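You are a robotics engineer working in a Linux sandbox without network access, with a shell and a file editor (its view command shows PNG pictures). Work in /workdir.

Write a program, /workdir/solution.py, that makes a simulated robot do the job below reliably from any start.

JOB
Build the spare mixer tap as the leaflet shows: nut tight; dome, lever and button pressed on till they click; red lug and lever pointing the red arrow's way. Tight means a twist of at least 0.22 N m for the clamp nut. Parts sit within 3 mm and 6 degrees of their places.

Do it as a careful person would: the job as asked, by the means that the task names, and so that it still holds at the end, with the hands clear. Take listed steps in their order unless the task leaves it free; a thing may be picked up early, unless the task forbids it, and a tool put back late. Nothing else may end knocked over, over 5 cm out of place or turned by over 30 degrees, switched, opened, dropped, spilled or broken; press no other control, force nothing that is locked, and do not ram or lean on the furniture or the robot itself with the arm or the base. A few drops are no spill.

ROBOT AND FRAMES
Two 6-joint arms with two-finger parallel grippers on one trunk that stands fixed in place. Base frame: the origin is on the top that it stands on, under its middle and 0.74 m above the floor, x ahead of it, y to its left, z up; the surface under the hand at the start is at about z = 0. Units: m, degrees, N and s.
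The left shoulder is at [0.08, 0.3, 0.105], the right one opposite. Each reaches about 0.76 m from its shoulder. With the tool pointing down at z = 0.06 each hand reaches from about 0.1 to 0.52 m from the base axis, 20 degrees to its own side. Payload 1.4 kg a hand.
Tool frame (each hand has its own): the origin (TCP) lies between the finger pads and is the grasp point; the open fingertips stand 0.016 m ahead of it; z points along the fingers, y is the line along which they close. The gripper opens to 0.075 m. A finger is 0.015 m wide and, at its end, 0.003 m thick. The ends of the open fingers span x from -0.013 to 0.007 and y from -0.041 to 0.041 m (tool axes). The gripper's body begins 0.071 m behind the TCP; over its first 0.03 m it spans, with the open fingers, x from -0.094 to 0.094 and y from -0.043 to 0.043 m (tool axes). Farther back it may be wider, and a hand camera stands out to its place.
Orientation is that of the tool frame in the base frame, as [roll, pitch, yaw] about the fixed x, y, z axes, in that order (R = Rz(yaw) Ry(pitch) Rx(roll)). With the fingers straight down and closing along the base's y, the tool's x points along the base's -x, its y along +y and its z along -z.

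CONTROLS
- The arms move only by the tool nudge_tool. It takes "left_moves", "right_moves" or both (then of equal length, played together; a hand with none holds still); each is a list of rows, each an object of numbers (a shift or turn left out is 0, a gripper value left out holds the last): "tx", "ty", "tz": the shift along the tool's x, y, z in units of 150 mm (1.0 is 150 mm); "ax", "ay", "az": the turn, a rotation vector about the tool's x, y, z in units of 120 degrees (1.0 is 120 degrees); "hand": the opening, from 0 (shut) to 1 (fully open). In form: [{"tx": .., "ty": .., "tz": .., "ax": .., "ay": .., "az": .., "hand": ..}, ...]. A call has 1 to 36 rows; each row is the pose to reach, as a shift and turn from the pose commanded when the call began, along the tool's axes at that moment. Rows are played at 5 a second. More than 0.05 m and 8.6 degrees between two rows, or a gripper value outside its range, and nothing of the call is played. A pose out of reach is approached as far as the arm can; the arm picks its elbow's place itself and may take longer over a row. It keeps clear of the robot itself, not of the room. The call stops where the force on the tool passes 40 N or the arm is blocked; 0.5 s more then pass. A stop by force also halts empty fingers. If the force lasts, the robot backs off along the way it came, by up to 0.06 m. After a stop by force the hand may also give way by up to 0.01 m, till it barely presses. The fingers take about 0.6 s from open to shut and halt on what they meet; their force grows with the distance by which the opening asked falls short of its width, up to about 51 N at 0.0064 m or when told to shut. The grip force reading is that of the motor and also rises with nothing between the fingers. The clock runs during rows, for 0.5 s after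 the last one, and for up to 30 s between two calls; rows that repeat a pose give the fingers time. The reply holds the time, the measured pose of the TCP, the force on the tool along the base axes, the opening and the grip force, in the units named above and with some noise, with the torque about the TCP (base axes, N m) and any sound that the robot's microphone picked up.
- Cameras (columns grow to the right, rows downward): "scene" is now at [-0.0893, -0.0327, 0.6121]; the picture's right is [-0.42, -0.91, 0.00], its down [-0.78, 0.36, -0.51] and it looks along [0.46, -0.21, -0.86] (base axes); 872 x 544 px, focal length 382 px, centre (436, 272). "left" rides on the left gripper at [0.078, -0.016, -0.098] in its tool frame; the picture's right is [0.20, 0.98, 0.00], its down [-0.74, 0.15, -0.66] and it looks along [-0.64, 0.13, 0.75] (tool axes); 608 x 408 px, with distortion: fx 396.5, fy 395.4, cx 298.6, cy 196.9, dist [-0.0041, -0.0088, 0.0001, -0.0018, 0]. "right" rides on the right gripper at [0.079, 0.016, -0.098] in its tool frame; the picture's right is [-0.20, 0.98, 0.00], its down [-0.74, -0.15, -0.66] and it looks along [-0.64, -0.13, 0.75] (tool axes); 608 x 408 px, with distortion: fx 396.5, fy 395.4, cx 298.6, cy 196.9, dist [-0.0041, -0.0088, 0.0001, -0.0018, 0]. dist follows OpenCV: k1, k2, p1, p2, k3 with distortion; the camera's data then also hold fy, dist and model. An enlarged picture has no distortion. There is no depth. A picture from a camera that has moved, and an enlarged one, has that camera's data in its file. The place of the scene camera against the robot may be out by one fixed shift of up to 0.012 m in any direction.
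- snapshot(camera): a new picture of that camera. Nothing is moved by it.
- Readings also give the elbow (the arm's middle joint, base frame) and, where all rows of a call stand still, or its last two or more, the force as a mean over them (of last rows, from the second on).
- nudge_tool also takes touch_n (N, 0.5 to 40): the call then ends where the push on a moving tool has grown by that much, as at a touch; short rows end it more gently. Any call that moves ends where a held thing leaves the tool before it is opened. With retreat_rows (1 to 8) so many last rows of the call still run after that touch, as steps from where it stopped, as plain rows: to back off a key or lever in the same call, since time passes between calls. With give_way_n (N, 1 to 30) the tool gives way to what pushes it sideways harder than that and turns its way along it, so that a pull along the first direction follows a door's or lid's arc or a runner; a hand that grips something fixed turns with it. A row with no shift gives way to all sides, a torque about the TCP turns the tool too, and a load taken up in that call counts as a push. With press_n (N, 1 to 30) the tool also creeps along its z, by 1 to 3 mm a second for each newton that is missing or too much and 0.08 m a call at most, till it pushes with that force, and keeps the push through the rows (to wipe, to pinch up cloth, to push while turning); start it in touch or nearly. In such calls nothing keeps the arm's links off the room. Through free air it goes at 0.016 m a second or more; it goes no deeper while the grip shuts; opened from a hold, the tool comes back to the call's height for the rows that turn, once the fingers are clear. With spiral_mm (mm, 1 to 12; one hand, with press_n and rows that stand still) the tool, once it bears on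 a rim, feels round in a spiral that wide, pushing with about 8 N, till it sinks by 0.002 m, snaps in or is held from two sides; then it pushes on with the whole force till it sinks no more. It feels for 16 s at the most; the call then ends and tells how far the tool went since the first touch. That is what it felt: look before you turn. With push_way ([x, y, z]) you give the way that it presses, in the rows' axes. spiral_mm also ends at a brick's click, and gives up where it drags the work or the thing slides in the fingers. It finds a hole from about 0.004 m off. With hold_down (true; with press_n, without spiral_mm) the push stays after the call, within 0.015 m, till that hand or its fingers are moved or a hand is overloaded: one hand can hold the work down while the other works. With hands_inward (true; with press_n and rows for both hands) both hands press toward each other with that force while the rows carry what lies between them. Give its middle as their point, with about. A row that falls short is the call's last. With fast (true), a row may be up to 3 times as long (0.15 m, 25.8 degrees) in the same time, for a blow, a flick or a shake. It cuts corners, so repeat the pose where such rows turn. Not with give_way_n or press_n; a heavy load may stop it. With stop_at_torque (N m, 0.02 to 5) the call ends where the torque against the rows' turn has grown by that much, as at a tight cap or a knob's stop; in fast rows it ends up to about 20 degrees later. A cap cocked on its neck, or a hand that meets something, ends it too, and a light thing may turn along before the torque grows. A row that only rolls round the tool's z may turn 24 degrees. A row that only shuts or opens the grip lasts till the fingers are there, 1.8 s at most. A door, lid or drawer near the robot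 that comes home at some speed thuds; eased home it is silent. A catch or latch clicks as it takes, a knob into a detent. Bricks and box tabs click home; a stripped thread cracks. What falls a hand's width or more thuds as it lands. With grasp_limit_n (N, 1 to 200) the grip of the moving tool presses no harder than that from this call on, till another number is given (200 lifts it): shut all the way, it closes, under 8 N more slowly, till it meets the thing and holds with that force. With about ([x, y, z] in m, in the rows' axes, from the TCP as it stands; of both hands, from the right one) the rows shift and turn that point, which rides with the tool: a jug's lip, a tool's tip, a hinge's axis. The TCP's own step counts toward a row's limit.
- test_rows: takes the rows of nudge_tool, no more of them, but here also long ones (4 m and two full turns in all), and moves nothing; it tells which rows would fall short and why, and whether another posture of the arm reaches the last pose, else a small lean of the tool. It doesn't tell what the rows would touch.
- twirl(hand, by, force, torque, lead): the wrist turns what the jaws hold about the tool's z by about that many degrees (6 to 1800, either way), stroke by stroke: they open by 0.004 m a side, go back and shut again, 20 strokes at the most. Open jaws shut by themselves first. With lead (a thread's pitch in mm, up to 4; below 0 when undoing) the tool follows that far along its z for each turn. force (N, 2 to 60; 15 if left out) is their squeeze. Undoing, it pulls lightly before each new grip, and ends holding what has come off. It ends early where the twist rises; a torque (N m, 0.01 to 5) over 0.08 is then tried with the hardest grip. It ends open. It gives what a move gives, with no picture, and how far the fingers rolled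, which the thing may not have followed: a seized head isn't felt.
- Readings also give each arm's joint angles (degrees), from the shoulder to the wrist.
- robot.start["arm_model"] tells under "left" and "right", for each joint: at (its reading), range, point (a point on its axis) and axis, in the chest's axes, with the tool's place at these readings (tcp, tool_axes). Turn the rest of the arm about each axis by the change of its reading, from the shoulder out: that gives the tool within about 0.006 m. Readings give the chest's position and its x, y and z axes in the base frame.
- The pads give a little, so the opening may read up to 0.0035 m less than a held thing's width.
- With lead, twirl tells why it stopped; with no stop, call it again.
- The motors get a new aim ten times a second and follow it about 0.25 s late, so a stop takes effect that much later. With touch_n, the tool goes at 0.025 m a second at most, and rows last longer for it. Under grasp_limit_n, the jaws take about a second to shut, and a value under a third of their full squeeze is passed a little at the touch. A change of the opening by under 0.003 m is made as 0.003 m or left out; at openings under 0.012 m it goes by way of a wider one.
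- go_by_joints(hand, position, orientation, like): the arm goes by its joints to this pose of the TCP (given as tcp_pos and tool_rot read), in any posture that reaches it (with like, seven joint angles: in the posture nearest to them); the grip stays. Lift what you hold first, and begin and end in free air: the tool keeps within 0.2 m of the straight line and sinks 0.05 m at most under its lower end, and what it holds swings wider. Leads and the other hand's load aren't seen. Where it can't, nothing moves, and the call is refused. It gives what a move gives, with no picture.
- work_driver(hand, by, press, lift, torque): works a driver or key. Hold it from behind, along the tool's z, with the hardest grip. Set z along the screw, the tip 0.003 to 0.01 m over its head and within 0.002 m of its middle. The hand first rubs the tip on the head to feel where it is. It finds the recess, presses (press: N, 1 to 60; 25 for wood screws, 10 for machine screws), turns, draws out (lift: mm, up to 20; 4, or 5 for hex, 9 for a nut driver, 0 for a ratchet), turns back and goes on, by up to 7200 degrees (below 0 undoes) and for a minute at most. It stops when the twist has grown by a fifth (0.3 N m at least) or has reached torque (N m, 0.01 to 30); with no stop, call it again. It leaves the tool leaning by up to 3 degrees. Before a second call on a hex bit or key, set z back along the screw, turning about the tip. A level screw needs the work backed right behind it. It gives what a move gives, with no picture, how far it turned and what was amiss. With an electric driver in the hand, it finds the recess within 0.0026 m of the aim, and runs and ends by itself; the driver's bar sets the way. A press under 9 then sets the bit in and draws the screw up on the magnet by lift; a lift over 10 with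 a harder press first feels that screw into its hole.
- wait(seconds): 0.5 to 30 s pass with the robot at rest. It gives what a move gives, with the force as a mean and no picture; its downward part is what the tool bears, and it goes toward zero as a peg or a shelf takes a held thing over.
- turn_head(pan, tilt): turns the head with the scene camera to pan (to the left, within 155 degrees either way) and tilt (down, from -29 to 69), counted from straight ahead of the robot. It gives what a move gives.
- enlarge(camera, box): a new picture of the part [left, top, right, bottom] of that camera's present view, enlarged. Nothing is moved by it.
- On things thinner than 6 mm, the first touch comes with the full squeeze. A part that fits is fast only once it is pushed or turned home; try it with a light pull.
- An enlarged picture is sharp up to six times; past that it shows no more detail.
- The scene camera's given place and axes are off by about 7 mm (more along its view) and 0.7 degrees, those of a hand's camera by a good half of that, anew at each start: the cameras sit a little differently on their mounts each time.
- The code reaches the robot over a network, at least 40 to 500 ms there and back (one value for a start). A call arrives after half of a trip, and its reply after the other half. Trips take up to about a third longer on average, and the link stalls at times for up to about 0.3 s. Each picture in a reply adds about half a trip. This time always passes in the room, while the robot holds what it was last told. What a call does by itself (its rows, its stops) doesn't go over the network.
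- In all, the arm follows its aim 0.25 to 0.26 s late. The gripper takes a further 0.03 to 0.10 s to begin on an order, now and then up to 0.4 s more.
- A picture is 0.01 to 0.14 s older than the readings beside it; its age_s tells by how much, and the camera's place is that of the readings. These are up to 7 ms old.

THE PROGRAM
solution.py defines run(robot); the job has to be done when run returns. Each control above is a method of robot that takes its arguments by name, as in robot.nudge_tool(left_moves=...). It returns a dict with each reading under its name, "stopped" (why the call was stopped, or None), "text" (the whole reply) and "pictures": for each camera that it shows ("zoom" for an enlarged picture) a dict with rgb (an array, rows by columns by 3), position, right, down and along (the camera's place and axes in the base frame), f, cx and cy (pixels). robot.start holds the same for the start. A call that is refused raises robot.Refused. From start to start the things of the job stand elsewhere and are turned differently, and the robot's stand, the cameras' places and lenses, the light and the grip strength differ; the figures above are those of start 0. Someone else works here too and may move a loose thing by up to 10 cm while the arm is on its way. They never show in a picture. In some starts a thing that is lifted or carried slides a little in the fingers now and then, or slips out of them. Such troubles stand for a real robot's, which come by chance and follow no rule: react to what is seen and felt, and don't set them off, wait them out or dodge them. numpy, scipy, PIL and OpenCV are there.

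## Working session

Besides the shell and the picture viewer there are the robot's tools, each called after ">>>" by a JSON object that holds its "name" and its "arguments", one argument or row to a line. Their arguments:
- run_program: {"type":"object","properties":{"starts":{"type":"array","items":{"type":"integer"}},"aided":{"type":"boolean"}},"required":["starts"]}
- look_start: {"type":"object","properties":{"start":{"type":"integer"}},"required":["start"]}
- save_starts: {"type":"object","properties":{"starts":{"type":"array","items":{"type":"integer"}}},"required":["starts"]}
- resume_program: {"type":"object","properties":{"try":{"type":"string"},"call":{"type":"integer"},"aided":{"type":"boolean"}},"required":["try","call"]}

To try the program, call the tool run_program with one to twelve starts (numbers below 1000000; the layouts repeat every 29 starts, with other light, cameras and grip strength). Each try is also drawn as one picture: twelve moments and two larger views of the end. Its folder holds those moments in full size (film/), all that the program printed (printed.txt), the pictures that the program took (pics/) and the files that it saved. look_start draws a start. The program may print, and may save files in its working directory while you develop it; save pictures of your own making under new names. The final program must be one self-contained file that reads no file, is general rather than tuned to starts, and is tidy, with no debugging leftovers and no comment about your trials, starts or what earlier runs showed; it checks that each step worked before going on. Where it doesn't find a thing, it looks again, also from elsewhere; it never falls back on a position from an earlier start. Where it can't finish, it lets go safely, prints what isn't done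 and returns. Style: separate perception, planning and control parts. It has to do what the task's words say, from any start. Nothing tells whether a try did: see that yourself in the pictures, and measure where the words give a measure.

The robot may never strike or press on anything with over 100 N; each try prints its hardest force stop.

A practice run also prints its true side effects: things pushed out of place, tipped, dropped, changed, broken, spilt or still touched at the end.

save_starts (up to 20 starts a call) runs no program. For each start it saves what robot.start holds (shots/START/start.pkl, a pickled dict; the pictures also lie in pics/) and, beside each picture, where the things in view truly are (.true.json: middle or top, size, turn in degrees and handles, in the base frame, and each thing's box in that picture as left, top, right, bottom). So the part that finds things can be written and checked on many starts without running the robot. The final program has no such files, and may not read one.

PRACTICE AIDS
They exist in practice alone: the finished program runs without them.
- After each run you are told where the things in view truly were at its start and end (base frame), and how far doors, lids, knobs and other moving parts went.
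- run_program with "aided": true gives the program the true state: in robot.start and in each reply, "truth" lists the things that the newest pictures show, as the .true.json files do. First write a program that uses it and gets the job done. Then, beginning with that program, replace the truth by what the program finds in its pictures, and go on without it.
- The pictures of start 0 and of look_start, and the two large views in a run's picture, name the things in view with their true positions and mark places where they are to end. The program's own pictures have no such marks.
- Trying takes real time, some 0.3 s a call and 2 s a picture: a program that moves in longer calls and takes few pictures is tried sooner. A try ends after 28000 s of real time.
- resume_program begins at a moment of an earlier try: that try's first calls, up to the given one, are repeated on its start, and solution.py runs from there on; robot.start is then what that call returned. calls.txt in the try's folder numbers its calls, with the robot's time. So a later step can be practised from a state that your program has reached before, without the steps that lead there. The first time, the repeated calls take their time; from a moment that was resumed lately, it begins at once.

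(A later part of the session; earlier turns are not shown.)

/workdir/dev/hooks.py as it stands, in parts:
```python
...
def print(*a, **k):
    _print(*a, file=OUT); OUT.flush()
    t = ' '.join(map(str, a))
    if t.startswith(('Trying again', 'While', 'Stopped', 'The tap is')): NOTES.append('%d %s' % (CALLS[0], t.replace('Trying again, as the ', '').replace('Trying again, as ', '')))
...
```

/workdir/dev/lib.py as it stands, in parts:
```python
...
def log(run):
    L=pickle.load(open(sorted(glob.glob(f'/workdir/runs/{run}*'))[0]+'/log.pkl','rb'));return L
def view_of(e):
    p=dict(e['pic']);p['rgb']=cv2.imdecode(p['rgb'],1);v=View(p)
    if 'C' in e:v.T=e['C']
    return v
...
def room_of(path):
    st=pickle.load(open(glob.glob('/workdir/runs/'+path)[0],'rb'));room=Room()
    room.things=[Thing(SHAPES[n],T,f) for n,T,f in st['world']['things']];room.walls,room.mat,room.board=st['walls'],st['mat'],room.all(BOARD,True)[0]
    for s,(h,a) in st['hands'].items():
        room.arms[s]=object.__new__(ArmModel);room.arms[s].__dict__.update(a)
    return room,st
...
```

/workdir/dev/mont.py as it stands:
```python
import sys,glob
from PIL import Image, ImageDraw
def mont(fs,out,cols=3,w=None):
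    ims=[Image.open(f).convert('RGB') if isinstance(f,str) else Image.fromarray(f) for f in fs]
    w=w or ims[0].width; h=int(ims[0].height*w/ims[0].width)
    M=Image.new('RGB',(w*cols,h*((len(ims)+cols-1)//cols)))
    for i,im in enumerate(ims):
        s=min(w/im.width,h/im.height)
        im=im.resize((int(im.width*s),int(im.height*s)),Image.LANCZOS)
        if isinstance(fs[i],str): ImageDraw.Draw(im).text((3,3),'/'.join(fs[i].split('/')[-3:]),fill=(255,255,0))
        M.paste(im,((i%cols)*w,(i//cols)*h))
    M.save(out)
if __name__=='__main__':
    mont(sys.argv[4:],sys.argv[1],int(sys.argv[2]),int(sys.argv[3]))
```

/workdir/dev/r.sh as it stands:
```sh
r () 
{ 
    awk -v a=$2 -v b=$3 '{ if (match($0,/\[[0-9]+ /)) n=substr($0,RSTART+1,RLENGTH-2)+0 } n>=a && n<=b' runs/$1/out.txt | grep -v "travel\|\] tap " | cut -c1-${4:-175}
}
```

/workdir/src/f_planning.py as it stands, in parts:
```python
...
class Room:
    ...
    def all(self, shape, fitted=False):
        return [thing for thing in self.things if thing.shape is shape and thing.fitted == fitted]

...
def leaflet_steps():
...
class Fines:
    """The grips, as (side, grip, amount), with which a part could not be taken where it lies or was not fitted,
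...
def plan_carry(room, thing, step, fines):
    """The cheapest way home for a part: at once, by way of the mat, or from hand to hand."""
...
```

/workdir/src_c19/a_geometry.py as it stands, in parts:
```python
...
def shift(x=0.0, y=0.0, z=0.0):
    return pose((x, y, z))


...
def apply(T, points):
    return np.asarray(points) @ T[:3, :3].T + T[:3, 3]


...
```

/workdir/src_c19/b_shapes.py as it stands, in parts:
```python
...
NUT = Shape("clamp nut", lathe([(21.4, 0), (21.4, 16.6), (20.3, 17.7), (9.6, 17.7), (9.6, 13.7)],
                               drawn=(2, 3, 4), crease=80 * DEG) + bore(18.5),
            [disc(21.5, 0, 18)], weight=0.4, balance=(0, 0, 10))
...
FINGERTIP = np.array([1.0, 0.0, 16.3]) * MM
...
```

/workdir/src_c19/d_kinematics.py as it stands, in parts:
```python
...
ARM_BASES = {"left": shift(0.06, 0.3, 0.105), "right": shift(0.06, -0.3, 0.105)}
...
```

>>> {"name": "run_program", "arguments": {
  "starts": [146,147,148,149,151,155,160,161,162,164,166,167]
}}

```text
start 146: the program ran to its end; ended at 878 s after 452 calls; force stops 0; side effects: none; picture: runs/050_start146/film.png
truly, at the start (base frame, m): mixer tap body middle [0.329, 0.231, 0.064], turned -81.0 degrees; deck gasket middle [0.29, 0.468, 0.016], turned 6.0 degrees; deck plate middle [0.28, 0.559, 0.02], turned 6.0 degrees; bearing ring middle [0.317, 0.003, 0.004], turned -156.0 degrees; swivel spout middle [0.5, -0.089, 0.028], turned 112.0 degrees; bearing ring middle [0.327, -0.247, 0.004], turned -91.0 degrees; tap cartridge middle [0.029, -0.107, 0.026], turned 132.0 degrees; clamp nut middle [0.129, 0.066, 0.009], turned 5.0 degrees; dome cover middle [0.107, -0.158, 0.013], turned -9.0 degrees; steel lever middle [0.17, -0.065,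 0.017], turned 112.0 degrees; lever button middle [0.46, 0.36, 0.005], turned 106.0 degrees; leaflet middle [0.604, 0.27, 0.133], turned -90.0 degrees; spout stand middle [0.502, -0.11, 0.029], turned -61.0 degrees; plate rest middle [0.285, 0.514, 0.007], turned -84.0 degrees
truly, at the end (base frame, m): mixer tap body middle [0.329, 0.231, 0.064], turned -81.0 degrees; deck gasket middle [0.33, 0.232, 0.043], turned -81.0 degrees; deck plate middle [0.33, 0.232, 0.051], turned -81.0 degrees; bearing ring middle [0.329, 0.231, 0.06], turned -112.0 degrees; swivel spout middle [0.244, 0.217, 0.125], turned -80.0 degrees; bearing ring middle [0.329, 0.232, 0.11], turned -82.0 degrees; dome cover middle [0.329, 0.231, 0.127], turned 100.0 degrees; steel lever middle [0.305, 0.227, 0.159], turned -81.0 degrees; lever button middle [0.329, 0.231, 0.169], turned 113.0 degrees
done 10 105 feel deck True | 173 feel spou True | 452 The tap is built.

start 147: the program ran to its end; ended at 972 s after 501 calls; force stops 0; side effects: none; picture: runs/050_start147/film.png
truly, at the start (base frame, m): mixer tap body middle [0.381, 0.193, 0.064], turned -96.0 degrees; deck gasket middle [0.246, 0.457, 0.016], turned -19.0 degrees; deck plate middle [0.276, 0.544, 0.02], turned -19.0 degrees; bearing ring middle [0.549, -0.001, 0.004], turned 164.0 degrees; swivel spout middle [0.427, -0.197, 0.031], turned -174.0 degrees; bearing ring middle [0.205, 0.206, 0.004], turned 134.0 degrees; tap cartridge middle [0.257, 0.104, 0.026], turned 175.0 degrees; clamp nut middle [0.284, -0.104, 0.009], turned 61.0 degrees; dome cover middle [0.348, -0.223, 0.013], turned 0.0 degrees; steel lever middle [0.105, -0.136, 0.017], turned 102.0 degrees; lever button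 middle [0.333, -0.05, 0.005], turned -101.0 degrees; leaflet middle [0.605, 0.282, 0.133], turned -90.0 degrees; spout stand middle [0.448, -0.11, 0.029], turned -88.0 degrees; plate rest middle [0.261, 0.5, 0.007], turned -109.0 degrees
truly, at the end (base frame, m): mixer tap body middle [0.381, 0.193, 0.064], turned -96.0 degrees; deck gasket middle [0.381, 0.193, 0.043], turned -96.0 degrees; deck plate middle [0.382, 0.194, 0.051], turned -96.0 degrees; bearing ring middle [0.381, 0.193, 0.11], turned 139.0 degrees; swivel spout middle [0.295, 0.201, 0.125], turned -95.0 degrees; bearing ring middle [0.382, 0.193, 0.06], turned 129.0 degrees; tap cartridge middle [0.379, 0.193, 0.131], turned -96.0 degrees; clamp nut middle [0.381, 0.193, 0.126], turned 91.0 degrees; dome cover middle [0.381, 0.193, 0.127], turned 84.0 degrees; steel lever middle [0.356, 0.196, 0.159], turned -96.0 degrees; lever button middle [0.381, 0.193, 0.169], turned -68.0 degrees
done 10 81 feel gask True | 113 feel deck True | 394 left arm was stopped: out of reach. | 501 The tap is built.

start 148: the program ran to its end; ended at 990 s after 587 calls; force stops 0; side effects: none; picture: runs/050_start148/film.png
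truly, at the start (base frame, m): mixer tap body middle [0.315, 0.135, 0.064], turned -83.0 degrees; deck gasket middle [0.323, 0.392, 0.016], turned -6.0 degrees; deck plate middle [0.332, 0.483, 0.02], turned -6.0 degrees; bearing ring middle [0.269, -0.191, 0.004], turned -169.0 degrees; swivel spout middle [0.496, -0.245, 0.031], turned -166.0 degrees; bearing ring middle [0.571, -0.08, 0.004], turned 162.0 degrees; tap cartridge middle [0.211, -0.096, 0.026], turned 134.0 degrees; clamp nut middle [0.256, -0.274, 0.009], turned -160.0 degrees; dome cover middle [0.351, -0.135, 0.013], turned 85.0 degrees; steel lever middle [0.155, -0.211, 0.017], turned 75.0 degrees; lever button middle [0.157, -0.123, 0.005], turned -145.0 degrees; spout stand middle [0.453, -0.195, 0.029], turned -90.0 degrees; plate rest middle [0.328, 0.438, 0.007], turned -96.0 degrees; leaflet middle [0.575, 0.193, 0.133], turned -90.0 degrees
truly, at the end (base frame, m): mixer tap body middle [0.315, 0.135, 0.064], turned -83.0 degrees; deck gasket middle [0.315, 0.136, 0.043], turned -83.0 degrees; deck plate middle [0.314, 0.136, 0.051], turned -83.0 degrees; bearing ring middle [0.315, 0.135, 0.06], turned -119.0 degrees; swivel spout middle [0.229, 0.122, 0.125], turned -82.0 degrees; bearing ring middle [0.315, 0.135, 0.11], turned 150.0 degrees; tap cartridge middle [0.313, 0.135, 0.131], turned -83.0 degrees; clamp nut middle [0.315, 0.135, 0.126], turned -177.0 degrees; dome cover middle [0.315, 0.135, 0.127], turned 110.0 degrees; steel lever middle [0.29, 0.132, 0.159], turned -83.0 degrees; lever button middle [0.315, 0.135, 0.169], turned -99.0 degrees; plate rest middle [0.328, 0.438, 0.007], turned -96.0 degrees
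done 10 104 feel deck True | 167 feel spou True | 172 feel spou True | 176 feel spou True | 179 feel spou True | 182 feel spou True | 185 feel spou True | 190 feel spou True | 194 feel spou False | 199 feel spou False | 203 feel spou False | 204 spout did not slide on. | 215 spout cannot be fitted as it is held. | 587 The tap is built.

start 149: the program ran to its end; ended at 931 s after 476 calls; force stops 0; side effects: none; picture: runs/050_start149/film.png
truly, at the start (base frame, m): mixer tap body middle [0.31, 0.16, 0.064], turned -90.0 degrees; deck gasket middle [0.334, 0.416, 0.016], turned 4.0 degrees; deck plate middle [0.328, 0.508, 0.02], turned 4.0 degrees; bearing ring middle [0.559, -0.167, 0.004], turned -162.0 degrees; swivel spout middle [0.432, -0.342, 0.021], turned 14.0 degrees; bearing ring middle [0.127, 0.059, 0.004], turned -69.0 degrees; tap cartridge middle [0.163, 0.155, 0.026], turned -81.0 degrees; clamp nut middle [0.6, -0.045, 0.009], turned -143.0 degrees; dome cover middle [0.454, 0.035, 0.013], turned 0.0 degrees; steel lever middle [0.168, -0.124, 0.017], turned 177.0 degrees; lever button middle [0.354, -0.101, 0.005], turned 177.0 degrees; spout stand middle [0.433, -0.199, 0.029], turned -98.0 degrees; plate rest middle [0.331, 0.462, 0.007], turned -86.0 degrees; leaflet middle [0.604, 0.22, 0.133], turned -90.0 degrees
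truly, at the end (base frame, m): mixer tap body middle [0.31, 0.16, 0.064], turned -90.0 degrees; deck gasket middle [0.311, 0.161, 0.043], turned -90.0 degrees; deck plate middle [0.31, 0.161, 0.051], turned -90.0 degrees; bearing ring middle [0.31, 0.16, 0.11], turned -144.0 degrees; swivel spout middle [0.224, 0.16, 0.125], turned -90.0 degrees; bearing ring middle [0.311, 0.16, 0.06], turned -41.0 degrees; tap cartridge middle [0.308, 0.16, 0.131], turned -91.0 degrees; dome cover middle [0.31, 0.16, 0.127], turned 0.0 degrees; steel lever middle [0.285, 0.16, 0.159], turned -90.0 degrees; lever button middle [0.31, 0.16, 0.169], turned -117.0 degrees
done 10 105 feel deck True | 226 feel bear True | 419 button is not where it was. | 476 The tap is built.

start 151: the program ran to its end; ended at 788 s after 498 calls; force stops 0; side effects: none; picture: runs/050_start151/film.png
truly, at the start (base frame, m): mixer tap body middle [0.321, -0.16, 0.064], turned 88.0 degrees; deck gasket middle [0.34, 0.098, 0.016], turned 4.0 degrees; deck plate middle [0.335, 0.189, 0.02], turned 4.0 degrees; bearing ring middle [0.165, -0.342, 0.004], turned 61.0 degrees; swivel spout middle [0.484, -0.604, 0.029], turned 66.0 degrees; bearing ring middle [0.575, -0.434, 0.004], turned -80.0 degrees; tap cartridge middle [0.168, -0.141, 0.026], turned 106.0 degrees; clamp nut middle [0.46, -0.31, 0.009], turned 59.0 degrees; dome cover middle [0.094, -0.512, 0.013], turned -161.0 degrees; steel lever middle [0.25, -0.561, 0.017], turned -150.0 degrees; lever button middle [0.268, -0.432, 0.005], turned 179.0 degrees; plate rest middle [0.337, 0.143, 0.007], turned -86.0 degrees; spout stand middle [0.453, -0.495, 0.029], turned -90.0 degrees
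truly, at the end (base frame, m): mixer tap body middle [0.321, -0.16, 0.064], turned 88.0 degrees; deck gasket middle [0.32, -0.16, 0.043], turned 88.0 degrees; deck plate middle [0.32, -0.16, 0.051], turned -92.0 degrees; bearing ring middle [0.321, -0.16, 0.11], turned 36.0 degrees; swivel spout middle [0.407, -0.162, 0.125], turned 89.0 degrees; bearing ring middle [0.321, -0.16, 0.06], turned -22.0 degrees; tap cartridge middle [0.322, -0.16, 0.131], turned 87.0 degrees; dome cover middle [0.321, -0.16, 0.127], turned -56.0 degrees; steel lever middle [0.346, -0.161, 0.159], turned 88.0 degrees; lever button middle [0.321, -0.16, 0.169], turned -122.0 degrees
done 10 68 gasket slipped out of the fingers. | 102 feel gask True | 406 lever slipped out of the fingers. | 498 The tap is built.

start 155: the program ran to its end; ended at 722 s after 436 calls; force stops 0; side effects: none; picture: runs/050_start155/film.png
truly, at the start (base frame, m): mixer tap body middle [0.297, 0.086, 0.064], turned -154.0 degrees; deck gasket middle [0.259, 0.386, 0.016], turned 12.0 degrees; deck plate middle [0.241, 0.476, 0.02], turned 12.0 degrees; bearing ring middle [0.333, -0.216, 0.004], turned 105.0 degrees; swivel spout middle [0.348, -0.149, 0.031], turned 72.0 degrees; bearing ring middle [0.175, -0.297, 0.004], turned 69.0 degrees; tap cartridge middle [0.064, -0.154, 0.026], turned -130.0 degrees; clamp nut middle [0.126, -0.136, 0.009], turned -8.0 degrees; dome cover middle [0.312, -0.348, 0.013], turned 57.0 degrees; steel lever middle [0.598, -0.138, 0.017], turned 150.0 degrees; lever button middle [0.345, -0.101, 0.005], turned -145.0 degrees; spout stand middle [0.435, -0.19, 0.029], turned -92.0 degrees; leaflet middle [0.586, 0.217, 0.133], turned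 -90.0 degrees; plate rest middle [0.25, 0.431, 0.007], turned -78.0 degrees
truly, at the end (base frame, m): mixer tap body middle [0.297, 0.086, 0.064], turned -154.0 degrees; deck gasket middle [0.297, 0.086, 0.043], turned -154.0 degrees; deck plate middle [0.297, 0.086, 0.051], turned 26.0 degrees; bearing ring middle [0.297, 0.086, 0.06], turned 167.0 degrees; swivel spout middle [0.259, 0.164, 0.125], turned -154.0 degrees; bearing ring middle [0.297, 0.086, 0.11], turned 102.0 degrees; tap cartridge middle [0.296, 0.087, 0.131], turned -155.0 degrees; clamp nut middle [0.297, 0.086, 0.126], turned 6.0 degrees; dome cover middle [0.297, 0.086, 0.127], turned 122.0 degrees; steel lever middle [0.286, 0.108, 0.159], turned -154.0 degrees; lever button middle [0.297, 0.086, 0.169], turned -140.0 degrees
done 10 139 feel bear True | 356 feel dome True | 436 The tap is built.

start 160: the program ran to its end; ended at 778 s after 486 calls; force stops 0; side effects: none; picture: runs/050_start160/film.png
truly, at the start (base frame, m): mixer tap body middle [0.306, 0.028, 0.064], turned -92.0 degrees; deck gasket middle [0.324, 0.274, 0.016], turned -6.0 degrees; deck plate middle [0.334, 0.365, 0.02], turned -6.0 degrees; bearing ring middle [0.204, -0.205, 0.004], turned -103.0 degrees; swivel spout middle [0.62, -0.302, 0.023], turned 31.0 degrees; bearing ring middle [0.235, -0.39, 0.004], turned -79.0 degrees; tap cartridge middle [0.444, -0.052, 0.026], turned 168.0 degrees; clamp nut middle [0.338, -0.225, 0.009], turned -111.0 degrees; dome cover middle [0.346, -0.375, 0.013], turned 127.0 degrees; steel lever middle [0.069, -0.097, 0.017], turned -37.0 degrees; lever button middle [0.14, -0.179, 0.005], turned -62.0 degrees; plate rest middle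 [0.329, 0.319, 0.007], turned -96.0 degrees; spout stand middle [0.523, -0.304, 0.029], turned -76.0 degrees; leaflet middle [0.59, 0.142, 0.133], turned -89.0 degrees
truly, at the end (base frame, m): mixer tap body middle [0.306, 0.028, 0.064], turned -92.0 degrees; deck gasket middle [0.306, 0.029, 0.043], turned -92.0 degrees; deck plate middle [0.305, 0.029, 0.051], turned -92.0 degrees; bearing ring middle [0.306, 0.028, 0.06], turned -53.0 degrees; swivel spout middle [0.219, 0.03, 0.125], turned -91.0 degrees; bearing ring middle [0.306, 0.028, 0.11], turned 29.0 degrees; tap cartridge middle [0.305, 0.028, 0.131], turned -92.0 degrees; dome cover middle [0.306, 0.028, 0.127], turned -164.0 degrees; steel lever middle [0.281, 0.029, 0.159], turned -93.0 degrees; lever button middle [0.306, 0.028, 0.169], turned -34.0 degrees
done 10 64 gasket slipped out of the fingers. | 125 feel deck True | 259 fingers did not close on the part. | 486 The tap is built.

start 161: the program ran to its end; ended at 810 s after 514 calls; force stops 0; side effects: none; picture: runs/050_start161/film.png
truly, at the start (base frame, m): mixer tap body middle [0.254, 0.195, 0.064], turned -144.0 degrees; deck gasket middle [0.537, 0.3, 0.016], turned -36.0 degrees; deck plate middle [0.59, 0.375, 0.02], turned -36.0 degrees; bearing ring middle [0.134, -0.102, 0.004], turned 83.0 degrees; swivel spout middle [0.461, 0.133, 0.023], turned 133.0 degrees; bearing ring middle [0.305, 0.019, 0.004], turned -64.0 degrees; tap cartridge middle [0.351, -0.21, 0.026], turned 0.0 degrees; clamp nut middle [0.058, 0.093, 0.009], turned 106.0 degrees; dome cover middle [0.235, -0.058, 0.013], turned -163.0 degrees; steel lever middle [-0.021, -0.114, 0.017], turned -136.0 degrees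; lever button middle [0.342, -0.298, 0.005], turned -167.0 degrees; spout stand middle [0.253, -0.175, 0.029], turned -135.0 degrees; plate rest middle [0.563, 0.337, 0.007], turned -126.0 degrees; leaflet middle [0.618, -0.024, 0.133], turned -135.0 degrees
truly, at the end (base frame, m): mixer tap body middle [0.254, 0.195, 0.064], turned -144.0 degrees; deck gasket middle [0.254, 0.196, 0.043], turned 36.0 degrees; deck plate middle [0.254, 0.195, 0.051], turned 36.0 degrees; bearing ring middle [0.254, 0.195, 0.06], turned 153.0 degrees; swivel spout middle [0.204, 0.265, 0.125], turned -144.0 degrees; bearing ring middle [0.254, 0.196, 0.11], turned -35.0 degrees; dome cover middle [0.254, 0.195, 0.127], turned -127.0 degrees; steel lever middle [0.239, 0.215, 0.159], turned -143.0 degrees; lever button middle [0.254, 0.195, 0.169], turned -71.0 degrees
done 10 68 gasket slipped out of the fingers. | 514 The tap is built.

start 162: the program ran to its end; ended at 811 s after 486 calls; force stops 0; side effects: none; picture: runs/050_start162/film.png
truly, at the start (base frame, m): mixer tap body middle [0.245, 0.022, 0.064], turned 141.0 degrees; deck gasket middle [0.319, 0.293, 0.016], turned 20.0 degrees; deck plate middle [0.287, 0.379, 0.02], turned 20.0 degrees; bearing ring middle [0.295, -0.194, 0.004], turned 174.0 degrees; swivel spout middle [0.567, -0.328, 0.048], turned -164.0 degrees; bearing ring middle [0.304, -0.337, 0.004], turned -135.0 degrees; tap cartridge middle [0.2, -0.244, 0.026], turned 157.0 degrees; clamp nut middle [0.387, -0.233, 0.009], turned -96.0 degrees; dome cover middle [0.311, -0.452, 0.013], turned -98.0 degrees; steel lever middle [0.39, -0.326, 0.017], turned -174.0 degrees; lever button middle [0.132,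 -0.201, 0.005], turned -136.0 degrees; plate rest middle [0.303, 0.336, 0.007], turned -70.0 degrees; spout stand middle [0.519, -0.301, 0.029], turned -92.0 degrees; leaflet middle [0.582, 0.122, 0.133], turned -85.0 degrees
truly, at the end (base frame, m): mixer tap body middle [0.245, 0.022, 0.064], turned 141.0 degrees; deck gasket middle [0.245, 0.023, 0.043], turned -39.0 degrees; deck plate middle [0.245, 0.022, 0.051], turned -39.0 degrees; bearing ring middle [0.245, 0.023, 0.06], turned 141.0 degrees; swivel spout middle [0.3, 0.089, 0.125], turned 141.0 degrees; bearing ring middle [0.245, 0.022, 0.11], turned -74.0 degrees; tap cartridge middle [0.246, 0.023, 0.131], turned 141.0 degrees; clamp nut middle [0.245, 0.022, 0.126], turned -49.0 degrees; dome cover middle [0.245, 0.022, 0.127], turned -43.0 degrees; steel lever middle [0.261, 0.042, 0.159], turned 141.0 degrees; lever button middle [0.245, 0.022, 0.169], turned -44.0 degrees
done 10 347 dome is not where it was. | 486 The tap is built.

start 164: the program ran to its end; ended at 848 s after 526 calls; force stops 0; side effects: none; picture: runs/050_start164/film.png
truly, at the start (base frame, m): mixer tap body middle [0.344, 0.004, 0.064], turned -72.0 degrees; deck gasket middle [0.269, 0.254, 0.016], turned -5.0 degrees; deck plate middle [0.277, 0.345, 0.02], turned -5.0 degrees; bearing ring middle [0.322, -0.233, 0.004], turned -137.0 degrees; swivel spout middle [0.318, -0.455, 0.023], turned -8.0 degrees; bearing ring middle [0.289, -0.325, 0.004], turned 9.0 degrees; tap cartridge middle [0.235, -0.253, 0.026], turned 125.0 degrees; clamp nut middle [0.17, -0.334, 0.009], turned 145.0 degrees; dome cover middle [0.145, -0.202, 0.013], turned 124.0 degrees; steel lever middle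 [0.144, -0.042, 0.017], turned 177.0 degrees; lever button middle [0.175, -0.404, 0.005], turned 65.0 degrees; plate rest middle [0.273, 0.299, 0.007], turned -95.0 degrees; leaflet middle [0.594, 0.059, 0.133], turned -89.0 degrees; flat screen middle [0.305, -0.975, 0.011], turned -90.0 degrees; spout stand middle [0.453, -0.295, 0.029], turned -90.0 degrees
truly, at the end (base frame, m): mixer tap body middle [0.344, 0.004, 0.064], turned -72.0 degrees; deck gasket middle [0.344, 0.005, 0.043], turned -72.0 degrees; deck plate middle [0.343, 0.005, 0.051], turned -72.0 degrees; bearing ring middle [0.344, 0.004, 0.06], turned -74.0 degrees; swivel spout middle [0.262, -0.023, 0.125], turned -71.0 degrees; bearing ring middle [0.344, 0.005, 0.11], turned 78.0 degrees; tap cartridge middle [0.342, 0.004, 0.131], turned -73.0 degrees; dome cover middle [0.344, 0.004, 0.127], turned -161.0 degrees; steel lever middle [0.32, -0.003, 0.159], turned -73.0 degrees; lever button middle [0.344, 0.004, 0.169], turned -128.0 degrees
done 10 107 feel deck True | 215 feel bear True | 253 clamp nut is not where it was. | 371 left arm was stopped: out of reach. | 403 feel dome True | 526 The tap is built.

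start 166: the program ran to its end; ended at 729 s after 468 calls; force stops 0; side effects: none; picture: runs/050_start166/film.png
truly, at the start (base frame, m): mixer tap body middle [0.319, 0.027, 0.064], turned -96.0 degrees; deck gasket middle [0.256, 0.286, 0.016], turned -9.0 degrees; deck plate middle [0.271, 0.377, 0.02], turned -9.0 degrees; bearing ring middle [0.148, -0.101, 0.004], turned -22.0 degrees; swivel spout middle [0.538, -0.278, 0.031], turned -84.0 degrees; bearing ring middle [0.309, -0.21, 0.004], turned -167.0 degrees; tap cartridge middle [0.451, 0.076, 0.026], turned -80.0 degrees; clamp nut middle [0.26, -0.303, 0.009], turned 25.0 degrees; dome cover middle [0.326, -0.487, 0.013], turned 17.0 degrees; steel lever middle [0.171, -0.453, 0.017], turned -34.0 degrees; lever button middle [0.16, -0.002, 0.005], turned -2.0 degrees; plate rest middle [0.264, 0.332, 0.007], turned -99.0 degrees; spout stand middle [0.463, -0.32, 0.029], turned -102.0 degrees; leaflet middle [0.604, 0.07, 0.133], turned -90.0 degrees
truly, at the end (base frame, m): mixer tap body middle [0.319, 0.027, 0.064], turned -96.0 degrees; deck gasket middle [0.319, 0.027, 0.043], turned -95.0 degrees; deck plate middle [0.318, 0.027, 0.051], turned -96.0 degrees; bearing ring middle [0.319, 0.027, 0.11], turned -66.0 degrees; swivel spout middle [0.232, 0.034, 0.125], turned -95.0 degrees; bearing ring middle [0.319, 0.027, 0.06], turned -130.0 degrees; tap cartridge middle [0.317, 0.027, 0.131], turned -95.0 degrees; clamp nut middle [0.319, 0.027, 0.126], turned 13.0 degrees; dome cover middle [0.319, 0.027, 0.127], turned 112.0 degrees; steel lever middle [0.294, 0.029, 0.159], turned -96.0 degrees; lever button middle [0.319, 0.027, 0.169], turned -6.0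 degrees
done 10 136 bearing ring is not where it was. | 468 The tap is built.

start 167: the program ran to its end; ended at 1402 s after 636 calls; force stops 0; side effects: none; picture: runs/050_start167/film.png
truly, at the start (base frame, m): mixer tap body middle [0.282, 0.014, 0.064], turned -38.0 degrees; deck gasket middle [0.269, 0.286, 0.016], turned -12.0 degrees; deck plate middle [0.288, 0.376, 0.02], turned -12.0 degrees; bearing ring middle [0.337, -0.217, 0.004], turned -140.0 degrees; swivel spout middle [0.475, -0.234, 0.024], turned -81.0 degrees; bearing ring middle [0.34, -0.451, 0.004], turned 64.0 degrees; tap cartridge middle [0.332, -0.31, 0.026], turned 3.0 degrees; clamp nut middle [0.15, -0.306, 0.009], turned 100.0 degrees; dome cover middle [0.534, -0.32, 0.013], turned -142.0 degrees; steel lever middle [0.218, -0.431, 0.017], turned 166.0 degrees; lever button middle [0.177, -0.22, 0.005], turned -152.0 degrees; plate rest middle [0.278, 0.331, 0.007], turned -102.0 degrees; leaflet middle [0.591, 0.148, 0.133], turned -88.0 degrees; spout stand middle [0.445, -0.284, 0.029], turned -89.0 degrees
truly, at the end (base frame, m): mixer tap body middle [0.282, 0.014, 0.064], turned -38.0 degrees; deck gasket middle [0.282, 0.014, 0.043], turned -38.0 degrees; deck plate middle [0.282, 0.014, 0.051], turned -38.0 degrees; bearing ring middle [0.282, 0.014, 0.11], turned -107.0 degrees; swivel spout middle [0.228, -0.054, 0.125], turned -39.0 degrees; bearing ring middle [0.282, 0.014, 0.06], turned 145.0 degrees; tap cartridge middle [0.281, 0.012, 0.131], turned -38.0 degrees; clamp nut middle [0.131, -0.302, 0.009], turned 84.0 degrees; dome cover middle [0.534, -0.32, 0.013], turned -142.0 degrees; steel lever middle [0.218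, -0.431, 0.017], turned 166.0 degrees; lever button middle [0.177, -0.22, 0.005], turned -152.0 degrees
done 6 275 right arm was stopped: stopped in row 1 (right hand): the held thing left the tool; the commanded pose is now the measured one. | 286 clamp nut is not where it was. | 355 clamp nut cannot be taken where it lies. | 422 clamp nut is not where it was. | 525 clamp nut was not found. | 558 clamp nut is not where it was. | EXC  time limit')
                                        ^^^^^^^^^^^^^^^^^^^^^^^^^^^^^^^^^^^^
RuntimeError: dev time limit
```

```bash
cd /workdir; . dev/r.sh; r 050_start167 266 365 190 | grep -v "IDENT\|ontap" | head -70; echo; grep -h "out of reach" runs/050_start147/out.txt runs/050_start164/out.txt | cut -c1-220; grep -c leant runs/050_*/out.txt | grep -v ":0"
```

```text
== spout yaw 0.0
== [270 502s] clamp nut [ 157.72 -303.08    0.26] right 12.6  None
[272 514s] front clamp nut 0.74 285 [ 154.93 -303.41    6.94] -0 0 [-2.79 -0.33  6.68 -0.1   0.48 -0.  ]
   [273 517s] settled miss [ 0.62 -0.45 -0.18  0.1   0.11  0.2 ] F [ 0.4 -1.1  0.8] M [-0.01  0.04  0.  ] op 59.2 0.0
   [274 518s] settled miss [ 0.64 -0.46  0.15  0.05 -0.28  0.2 ] F [-0.2  0.   0.8] M [-0.02 -0.02  0.01] op 59.2 0.0
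  [275 520.2] stopped in row 1 (right hand): the held thing left the tool; the commanded pose is now the measured one stopped in row 1 (right hand): the held thing left the tool; the command
Trying again, as the right arm was stopped: stopped in row 1 (right hand): the held thing left the tool; the commanded pose is now the measured one.
   [277 523s] fingers miss [ 0.66 -0.33 -0.71 -0.09 -0.09  0.17] F [ 0.2 -0.9  0.8] M [ 0.    0.02 -0.02] op 16.0 0.3
[281 530s] front board 0.94 257 [293.71  14.04  -0.18] -129 0 [ 0.18  0.02 -0.18  0.05 -0.1   0.  ]
== survey [282 530s] lack [] 232 30
== spout yaw 0.0
== [284 530s] clamp nut [ 154.93 -303.41    6.94] right 16.2  None
[286 545s] front clamp nut 0.08 28 [ 146.37 -303.54    7.6 ] 0 1 [-8.56 -0.13  0.66  0.03  0.03  0.  ]
Trying again, as the clamp nut is not where it was.
[290 552s] front board 0.96 260 [293.73  14.05  -0.19] -129 0 [ 0.19  0.02 -0.19  0.05 -0.1   0.  ]
   forget clamp nut [ 154.93 -303.41    6.94]
[293 552s] front clamp nut 0.12 46 [  78.33 -218.11   -0.34] -0 0 [ 3.33  4.89 -0.34 -0.13  0.03 -0.  ]
[294 552s] front clamp nut 0.10 38 [ 84.18 223.19   0.8 ] 0 0 [ 3.18  5.19  0.8  -0.22 -0.08  0.  ]
[295 552s] front clamp nut 0.10 38 [ 56.7  225.03  -3.02] -0 0 [-6.3  -4.97 -3.02 -0.16  0.2  -0.  ]
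[296 552s] front clamp nut 0.59 225 [ 136.52 -296.47    6.27] -0 0 [ 1.52 10.53  6.27 -0.05  0.11 -0.  ]
[297 552s] front clamp nut 0.13 48 [ 150.09 -302.64    3.11] -0 1 [-4.84  0.76 -3.83 -0.05  0.04  0.  ]
[299 552s] front clamp nut 0.59 226 [ 136.41 -296.28    6.58] 0 0 [-4.59  1.72  6.58 -0.01  0.07  0.  ]
[302 572s] board 0.74 277 [ 5.36 -4.01  3.21  0.05 -0.07  0.08]
[303 572s] front clamp nut 0.51 194 [ 137.35 -297.85    3.99] 0 0 [-0.65 -5.85  3.99 -0.02  0.18  0.  ]
[306 579s] board 0.74 370 [-6.82  0.81 -1.3   0.02 -0.07  0.02]
[307 579s] front clamp nut 0.67 253 [ 135.79 -295.08    7.97] -0 0 [-5.21 -3.08  7.97 -0.09  0.14 -0.  ]
== survey [309 584s] lack ['clamp nut'] 212 29
[312 590s] front clamp nut 0.79 302 [ 135.32 -298.39    5.94] -0 1 [ 3.32 -0.39  5.94 -0.14  0.65 -0.  ]
[313 590s] front clamp nut 0.04 12 [ 161.85 -312.99   -5.29] -0 0 [ 5.85 -2.99 -5.29  0.    0.02 -0.  ]
[314 590s] front clamp nut 0.09 36 [ 125.85 -316.21    2.97] 0 0 [-0.15  2.79  2.97  0.14 -0.02  0.  ]
[315 590s] front clamp nut 0.07 24 [ 158.9  -282.06    1.8 ] 0 0 [-0.1   6.94  1.8  -0.01  0.05  0.  ]
[318 602s] front clamp nut 0.80 307 [ 134.98 -299.69    5.42] -0 1 [-0.02 -1.69  5.42 -0.27  0.46 -0.  ]
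[319 602s] front clamp nut 0.06 18 [ 164.2  -293.82    1.81] -0 0 [ 5.2   1.18  1.81 -0.1  -0.   -0.  ]
[320 602s] front clamp nut 0.09 33 [ 142.3  -272.09    2.05] 0 0 [-4.7   4.91  2.05 -0.11  0.15  0.  ]
[337 663s] front clamp nut 0.82 310 [ 139.74 -298.68    4.63] -0 0 [ 1.74 -3.68  4.63 -0.1  -0.07 -0.  ]
[338 663s] front clamp nut 0.09 32 [ 150.61 -309.74    1.66] -0 0 [-8.39  0.26  1.66  0.03 -0.18 -0.  ]
[339 663s] front clamp nut 0.08 30 [ 156.31 -290.38    7.82] -0 0 [-2.69 -1.38  7.82 -0.   -0.3  -0.  ]
[349 698s] front clamp nut 0.83 261 [ 142.53 -300.22    4.88] 0 1 [-4.47  0.78  4.88 -0.49 -0.22  0.  ]
[350 698s] front clamp nut 0.15 55 [ 167.63 -302.21    0.14] 0 0 [-0.37 -1.21  0.14 -0.1  -0.08  0.  ]
[351 698s] front clamp nut 0.11 25 [ 156.51 -320.05   -2.17] 0 0 [ 3.51  4.95 -2.17 -0.02  0.15  0.  ]
== survey [353 711s] lack [] 117 26
== spout yaw 0.0
== [355 711s] clamp nut [ 151.71 -318.43   19.81] left inf  None
Trying again, as the clamp nut cannot be taken where it lies.
[357 711s] front board 0.95 258 [293.68  14.03  -0.1 ] -129 0 [ 0.15 -0.   -0.1   0.1  -0.09  0.01]
   forget clamp nut [ 151.71 -318.43   19.81]
[360 711s] front clamp nut 0.13 49 [  78.91 -218.62   -1.9 ] -0 0 [ 3.91  4.38 -1.9  -0.17  0.01 -0.  ]
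[361 711s] front clamp nut 0.59 225 [ 136.46 -296.37    6.46] -0 0 [ 4.46  1.63  6.46  0.02  0.1  -0.  ]
[362 711s] front clamp nut 0.08 31 [ 84.51 235.16  -0.22] 0 0 [ 3.51  2.16 -0.22  0.15  0.04  0.  ]
[363 711s] front clamp nut 0.10 38 [ 56.05 223.96  -0.1 ] 0 0 [ 2.05  5.96 -0.1  -0.21  0.22  0.  ]
[364 711s] front clamp nut 0.22 75 [ 142.35 -314.96   20.02] 73 86 [-9.37  3.47  0.21  0.23 -0.11 -0.  ]

  [394 770.6] None left hand out of reach, approached as far as the arm can: row 4 (row 4: the arm would meet the robot's body; short by 0.006 m and 0.0 degrees)
Trying again, as the left arm was stopped: out of reach.
  [371 597.3] None left hand out of reach, approached as far as the arm can: row 1 (row 1: the arm would meet the robot's body; short by 0.005 m and 1.0 degrees)
Trying again, as the left arm was stopped: out of reach.
```

```bash
cd /workdir; for d in runs/0[345][0-9]_start*; do s=${d##*start}; if [ $((s%29)) = 22 ] && [ -f $d/out.txt ]; then echo $d; grep -A6 "^== .*clamp nut \[" $d/out.txt | grep -v travel | head -7 | cut -c1-150; fi; done; cd dev; cat > t23.py <<'E'
from lib import *
L=log('050_start167')
ims=[]
for e in L:
    if e['n'] in (272,286,312,349) and 'pic' in e:
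        ims.append(view_of(e).rgb); print(e['n'],e.get('side'),(e['C'][:3,3]*1e3).round(0),e['C'][:3,2].round(2))
    if e['n'] in (274,275):
        r=e['r'];print(r['right_tcp_pos'],r['right_tool_rot'],r['right_joint angles'],r['right_opening'])
mont(ims,'/tmp/a.png',2,600)
E
python t23.py
```

```text
runs/037_start109
== [253 378s] clamp nut [ 153.13 -307.29    0.18] right 8.3  None
[255 387s] front clamp nut 0.70 271 [ 149.8  -308.48    5.88] -0 0 [-3.33 -1.19  5.7  -0.09  0.35  0.  ]
   [256 389s] settled miss [0.72 0.04 0.8  0.05 0.19 0.  ] F [0.3 0.3 0.2] M [0.   0.   0.02] op 58.9 0.0
   [257 390s] settled miss [ 0.16 -0.06  0.75  0.   -0.11  0.01] F [0.  0.1 0.5] M [ 0.04  0.01 -0.01] op 58.9 0.0
   [258 391s] fingers miss [-0.44  0.03  0.24 -0.08 -0.09 -0.03] F [-0.1 -0.6  0.8] M [-0.01  0.   -0.01] op 42.4 32.6
runs/043_start138
== [274 399s] clamp nut [ 142.02 -305.98    0.02] right 11.9  None
[276 410s] front clamp nut 0.71 272 [ 139.55 -308.2     5.05] -0 0 [-2.47 -2.22  5.03 -0.16  0.39 -0.  ]
   [277 412s] settled miss [ 0.26  0.39 -0.46  0.35 -0.06  0.15] F [ 0.9  0.2 -0.8] M [ 0.   -0.01  0.01] op 58.9 0.1
   [278 413s] settled miss [ 0.14  0.2   0.    0.24 -0.25 -0.19] F [1.3 0.4 0.8] M [-0.04  0.   -0.01] op 58.9 0.0
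   [279 414s] fingers miss [ 0.04 -0.04  0.02  0.18 -0.14  0.18] F [-1.2 -0.3 -0.8] M [-0.03  0.03 -0.04] op 42.6 31.2
runs/050_start167
== [270 502s] clamp nut [ 157.72 -303.08    0.26] right 12.6  None
[272 514s] front clamp nut 0.74 285 [ 154.93 -303.41    6.94] -0 0 [-2.79 -0.33  6.68 -0.1   0.48 -0.  ]
   [273 517s] settled miss [ 0.62 -0.45 -0.18  0.1   0.11  0.2 ] F [ 0.4 -1.1  0.8] M [-0.01  0.04  0.  ] op 59.2 0.0
   [274 518s] settled miss [ 0.64 -0.46  0.15  0.05 -0.28  0.2 ] F [-0.2  0.   0.8] M [-0.02 -0.02  0.01] op 59.2 0.0
  [275 520.2] stopped in row 1 (right hand): the held thing left the tool; the commanded pose is now the measured one stopped in row 1 (right hand): t
Trying again, as the right arm was stopped: stopped in row 1 (right hand): the held thing left the tool; the commanded pose is now the measured one.
--
272 right [ 207. -298.  176.] [-0.01 -0.13 -0.99]
[0.1542, -0.3114, 0.0214] [178.7, -36.5, 173.6] [-7.5, 15.0, 0.0, 131.6, 69.9, 89.4, -0.9] 0.0592
[0.15, -0.3106, 0.0255] [178.6, -38.1, 173.6] [-7.6, 15.2, 0.0, 131.6, 71.2, 89.3, -0.9] 0.0071
286 right [ 206. -306.  180.] [-0.05 -0.14 -0.99]
312 right [ 186. -227.  214.] [ 0.18 -0.22 -0.96]
349 right [ 345. -361.  238.] [-0.61 -0.2  -0.77]
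```

View /tmp/a.png

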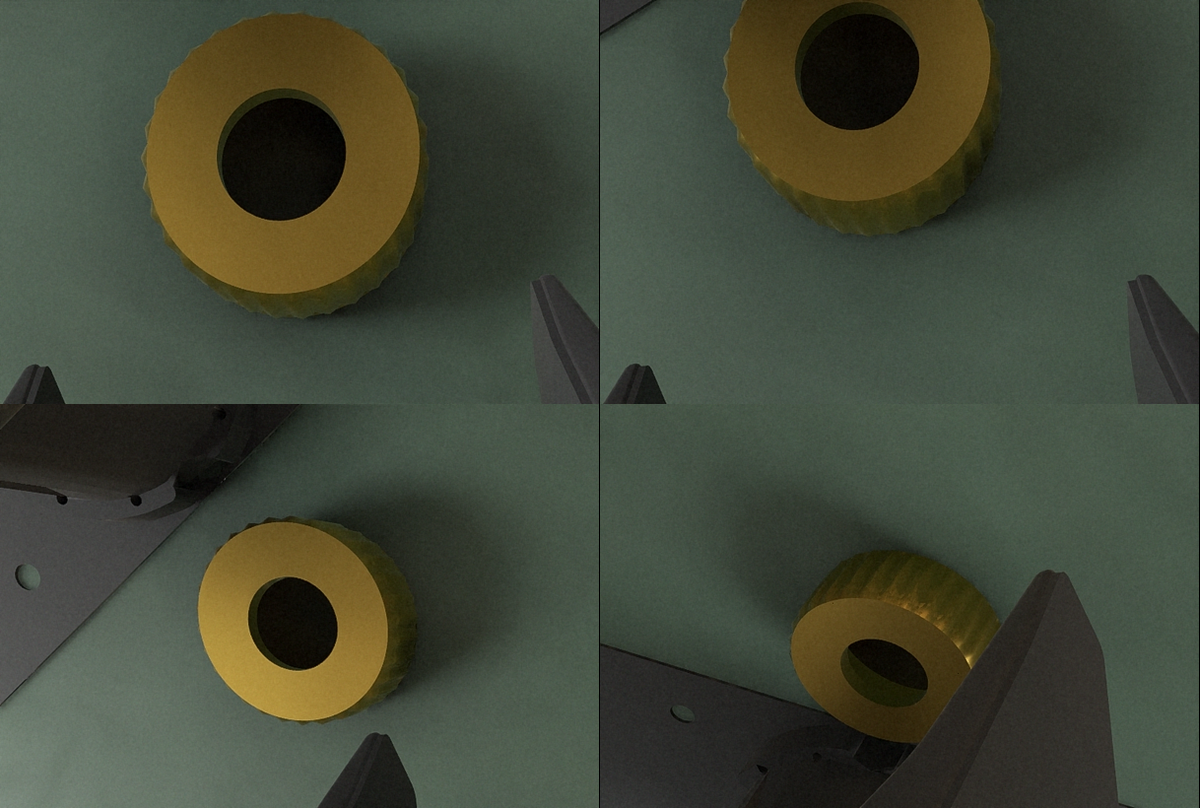

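```bash
cd /workdir; . dev/r.sh; r 050_start167 296 352 150 | grep  "IDENT" | awk '$5>0.5'; ls runs/050_start167/state_*; sed -n '/def examine/,/return T if shown/p' src/i_survey.py >/dev/null; grep -n "^NUT" -A6 src/b_shapes.py; grep -n "^DOME" -A6 src/b_shapes.py
```

```text
[296 552s] IDENT clamp nut 0.59 225 [ 138.65 -299.32    0.27] t0
[297 552s] IDENT clamp nut 0.27 94 [ 143.99 -307.86   19.75] t176
[299 552s] IDENT clamp nut 0.60 228 [ 138.68 -299.41    0.09] t0
[303 572s] IDENT clamp nut 0.51 194 [ 138.93 -299.44   -0.01] t0
[307 579s] IDENT clamp nut 0.67 253 [ 138.7  -299.58   -0.03] t0
[312 590s] IDENT clamp nut 0.79 302 [ 133.91 -300.5    -0.06] t0
[313 590s] IDENT clamp nut 0.33 105 [ 154.72 -303.92   20.03] t90
[314 590s] IDENT clamp nut 0.79 304 [ 134.   -300.57   -0.1 ] t0
[315 590s] IDENT clamp nut 0.24 82 [ 139.87 -295.86   20.04] t89
[318 602s] IDENT clamp nut 0.80 307 [ 135.13 -302.01   -0.08] t0
[319 602s] IDENT clamp nut 0.49 168 [ 154.83 -293.11   19.71] t85
[320 602s] IDENT clamp nut 0.38 127 [ 135.93 -295.79   21.48] t95
[337 663s] IDENT clamp nut 0.82 310 [ 136.75 -298.44    0.13] t0
[338 663s] IDENT clamp nut 0.33 99 [ 144.41 -299.6    20.13] t90
[339 663s] IDENT clamp nut 0.82 305 [ 136.89 -298.55    0.26] t0
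[349 698s] IDENT clamp nut 0.83 261 [ 137.99 -298.8    -0.12] t0
[350 698s] IDENT clamp nut 0.40 135 [ 148.25 -299.84   20.22] t92
[351 698s] IDENT clamp nut 0.87 198 [ 151.71 -318.43   19.81] t86
runs/050_start167/state_058_gasket.pkl
runs/050_start167/state_102_deck_plate.pkl
runs/050_start167/state_127_bearing_ring.pkl
runs/050_start167/state_159_spout.pkl
runs/050_start167/state_198_bearing_ring.pkl
runs/050_start167/state_234_cartridge.pkl
runs/050_start167/state_268_clamp_nut.pkl
156:NUT = Shape("clamp nut", lathe([(21.4, 0), (21.4, 16.6), (20.3, 17.7), (9.6, 17.7), (9.6, 13.7)],
157-                               drawn=(2, 3, 4), crease=80 * DEG) + bore(18.5),
158-            [disc(21.5, 0, 18)], weight=0.4, balance=(0, 0, 10))
159-DOME = Shape("dome", lathe([(24.8, 0), (25.25, 0.7), (25.25, 14.7), (24.8, 20.2), (21.1, 23.9), (16.9, 25.1), (9.9, 25.1),
160-                            (9.9, 20.3)], crease=80 * DEG) + bore(22.3),
161-             [disc(25, 0, 26)], weight=0.6, balance=(0, 0, 14))
162-LEVER = Shape("lever", lever_mesh(), [disc(18, 0, 22), disc(3.8, 22, 27.4)]
159:DOME = Shape("dome", lathe([(24.8, 0), (25.25, 0.7), (25.25, 14.7), (24.8, 20.2), (21.1, 23.9), (16.9, 25.1), (9.9, 25.1),
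160-                            (9.9, 20.3)], crease=80 * DEG) + bore(22.3),
161-             [disc(25, 0, 26)], weight=0.6, balance=(0, 0, 14))
162-LEVER = Shape("lever", lever_mesh(), [disc(18, 0, 22), disc(3.8, 22, 27.4)]
163-              + placed([block(0, 55, -7, 7, -2.4, 2.4)], HANDLE), weight=0.6, balance=(6, 0, 13))
164-BUTTON = Shape("button", lathe([(8.5, 0), (8.5, 8.2), (5, 9.9), (0.3, 10.5)], drawn=(1,), crease=80 * DEG) + bore(4.05),
165-               [disc(8.5, 0, 10.5)], balance=(0, 0, 5))
```

```bash
cd /workdir/dev; cat > t25.py <<'E'
from lib import *
room,st=room_of('050_start167/state_268*')
steps=leaflet_steps();step=steps[6]
print(room.arms['right'].base[:3,3])
th=room.all(NUT)[0]
b=room.arms['right'].base[:3,3]
for d in (0.086,0.08,0.075,0.07,0.066,0.062):
    th.T=shift(b[0]+d,b[1],0)
    out=[]
    for give in (0,.003,.006,.009):
        f=Fines();f.give=give
        p=plan_carry(room,th,step,f)
        at=th.T@p.grip
        out.append('%s %.1f%s lean %.0f tip %s'%(p.side[0],p.cost,'H' if p.handed else 'R' if p.spot is not None else '',np.degrees(np.arccos(-at[2,2])),(apply(p.grip,FINGERTIP)*1e3).round(0)))
    print(d,' | '.join(out))
E
python t25.py
```

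```text
[ 0.0842 -0.2977  0.1031]
0.086 r 5.3 lean 35 tip [-5.  2.  6.] | r 4.4 lean 35 tip [-5.  2.  6.] | r 3.0 lean 30 tip [-2.  4.  6.] | r 2.4 lean 25 tip [-1.  4.  5.]
0.08 r 7.9 lean 40 tip [-1.  0. 14.] | r 6.3 lean 35 tip [-5.  2.  6.] | r 5.4 lean 35 tip [-5.  2.  6.] | r 4.6 lean 30 tip [-2.  4.  6.]
0.075 r 9.3 lean 40 tip [-1.  0. 14.] | r 8.2 lean 40 tip [-1.  0. 14.] | r 7.0 lean 35 tip [-5.  2.  6.] | r 5.9 lean 35 tip [-3.  5.  6.]
0.07 r 12.7 lean 40 tip [-1.  0. 14.] | r 9.7 lean 40 tip [-1.  0. 14.] | r 8.7 lean 40 tip [-1.  0. 14.] | r 7.4 lean 35 tip [-5.  2.  6.]
0.066 l inf lean 40 tip [-1.  0. 14.] | r 12.4 lean 40 tip [-1.  0. 14.] | r 9.9 lean 40 tip [-1.  0. 14.] | r 9.1 lean 40 tip [-1.  0. 14.]
0.062 l inf lean 40 tip [-1.  0. 14.] | l inf lean 40 tip [-1.  0. 14.] | r 11.8 lean 40 tip [-1.  0. 14.] | r 9.6 lean 40 tip [-1.  0. 14.]
```

```bash
cd /workdir/dev; sed -n '/^class ArmModel/,$p' ../src/d_kinematics.py; ls ../runs/050_start167 | grep -v "state_\|fit_"; cat > t25.py <<'E'
from lib import *
import re
D=[]
for d in sorted(glob.glob('/workdir/runs/04[39]_start*')+glob.glob('/workdir/runs/050_start*')):
    fs=sorted(glob.glob(d+'/state_*.pkl'))
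    room,st=room_of(fs[0][len('/workdir/runs/'):])
    D.append([(room.arms[s].base[:3,3]-ARM_BASES[s][:3,3])*1e3 for s in ('left','right')])
D=np.array(D);print(D.mean(0),D.std(0),'diff',(D[:,0]-D[:,1]).std(0),'mean',D.mean(1).std(0),len(D)); print(D[-1])
E
python t25.py
```

```text
class ArmModel:
    """One arm as it truly stands: its base, joint zeros and camera mount differ from what it reports."""

    SPREAD = np.r_[0.018, 0.012, 0.004, 0.012, 0.015, 0.015,
                   1e-4, 0.008, 0.008, 0.05, 0.05, 0.05,
                   0.0005, 0.0005, 0.0005, 0.004, 0.004, 0.004]

    def __init__(self, side, mount):
        self.side = side
        self.reset(mount)

    def reset(self, mount):
        self.seen_mount, self.sightings = mount, []
        self.adopt(np.zeros(len(self.SPREAD)))

    def adopt(self, x):
        self.x = x
        self.base, self.zeros, self.mount = moved(ARM_BASES[self.side], x[:6]), x[6:12], moved(self.seen_mount, x[12:])

    def tool(self, q):
        """True tool poses at these joint readings."""
        return self.base @ forward(q + self.zeros)[0]

    def joints(self, T):
        """Joint readings at which the tool truly has these poses."""
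        return inverse(inv(self.base) @ T) - self.zeros

    def margin(self, q):
        return np.minimum(joint_margin(q), joint_margin(q + self.zeros))

    def balls(self, q, opening):
        return apply(self.base, ball_centres(q + self.zeros, opening))

    def sensitivity(self, q, point):
        """How much each unknown shows, in standard errors, in a view of a point from each set of joints."""
        x, cameras = self.x, []
        for step in np.vstack([0 * x, np.diag(self.SPREAD) * 0.01]):
            self.adopt(x + step)
            cameras.append(self.tool(q) @ self.mount)
        self.adopt(x)
        D = np.array(cameras[1:]) @ np.linalg.inv(cameras[0])
        effect = np.concatenate([D[..., :3, :3] @ point + D[..., :3, 3] - point, D[..., (2, 0, 1), (1, 2, 0)]], -1)
        return (effect * SIGHTING_WEIGHTS * 100).transpose(1, 2, 0)

    def learn(self, q, seen, truth, weights):
        """Takes in that a thing with the pose truth showed at the pose seen (camera frame), and refits."""
        self.sightings.append((q, seen, truth, weights))
        qs, seens, truths, weights = (np.array(column) for column in zip(*self.sightings))

        def misses(x):
            self.adopt(x)
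            T = self.tool(qs) @ self.mount @ seens
            turn = Rotation.from_matrix(T[:, :3, :3] @ truths[:, :3, :3].transpose(0, 2, 1)).as_rotvec()
            miss = (np.c_[T[:, :3, 3] - truths[:, :3, 3], turn] * weights).ravel()
            return np.r_[miss / (1 + (miss / 2.5) ** 2) ** 0.25, x / self.SPREAD]

        self.adopt(least_squares(misses, self.x, x_scale=self.SPREAD, max_nfev=15).x)
calls.txt
film
film.png
log.pkl
out.txt
pics
printed.txt
solution.py
[[ 4.313   0.2479 -1.5422]
 [ 8.7765 -1.31   -0.2463]] [[12.1692  5.38    1.5816]
 [12.8202  4.6163  1.5247]] diff [15.3043  3.7436  2.1312] mean [9.8827 4.6501 1.1303] 36
[[10.9344  3.4962 -2.2112]
 [24.1524  2.3253 -1.8893]]
```

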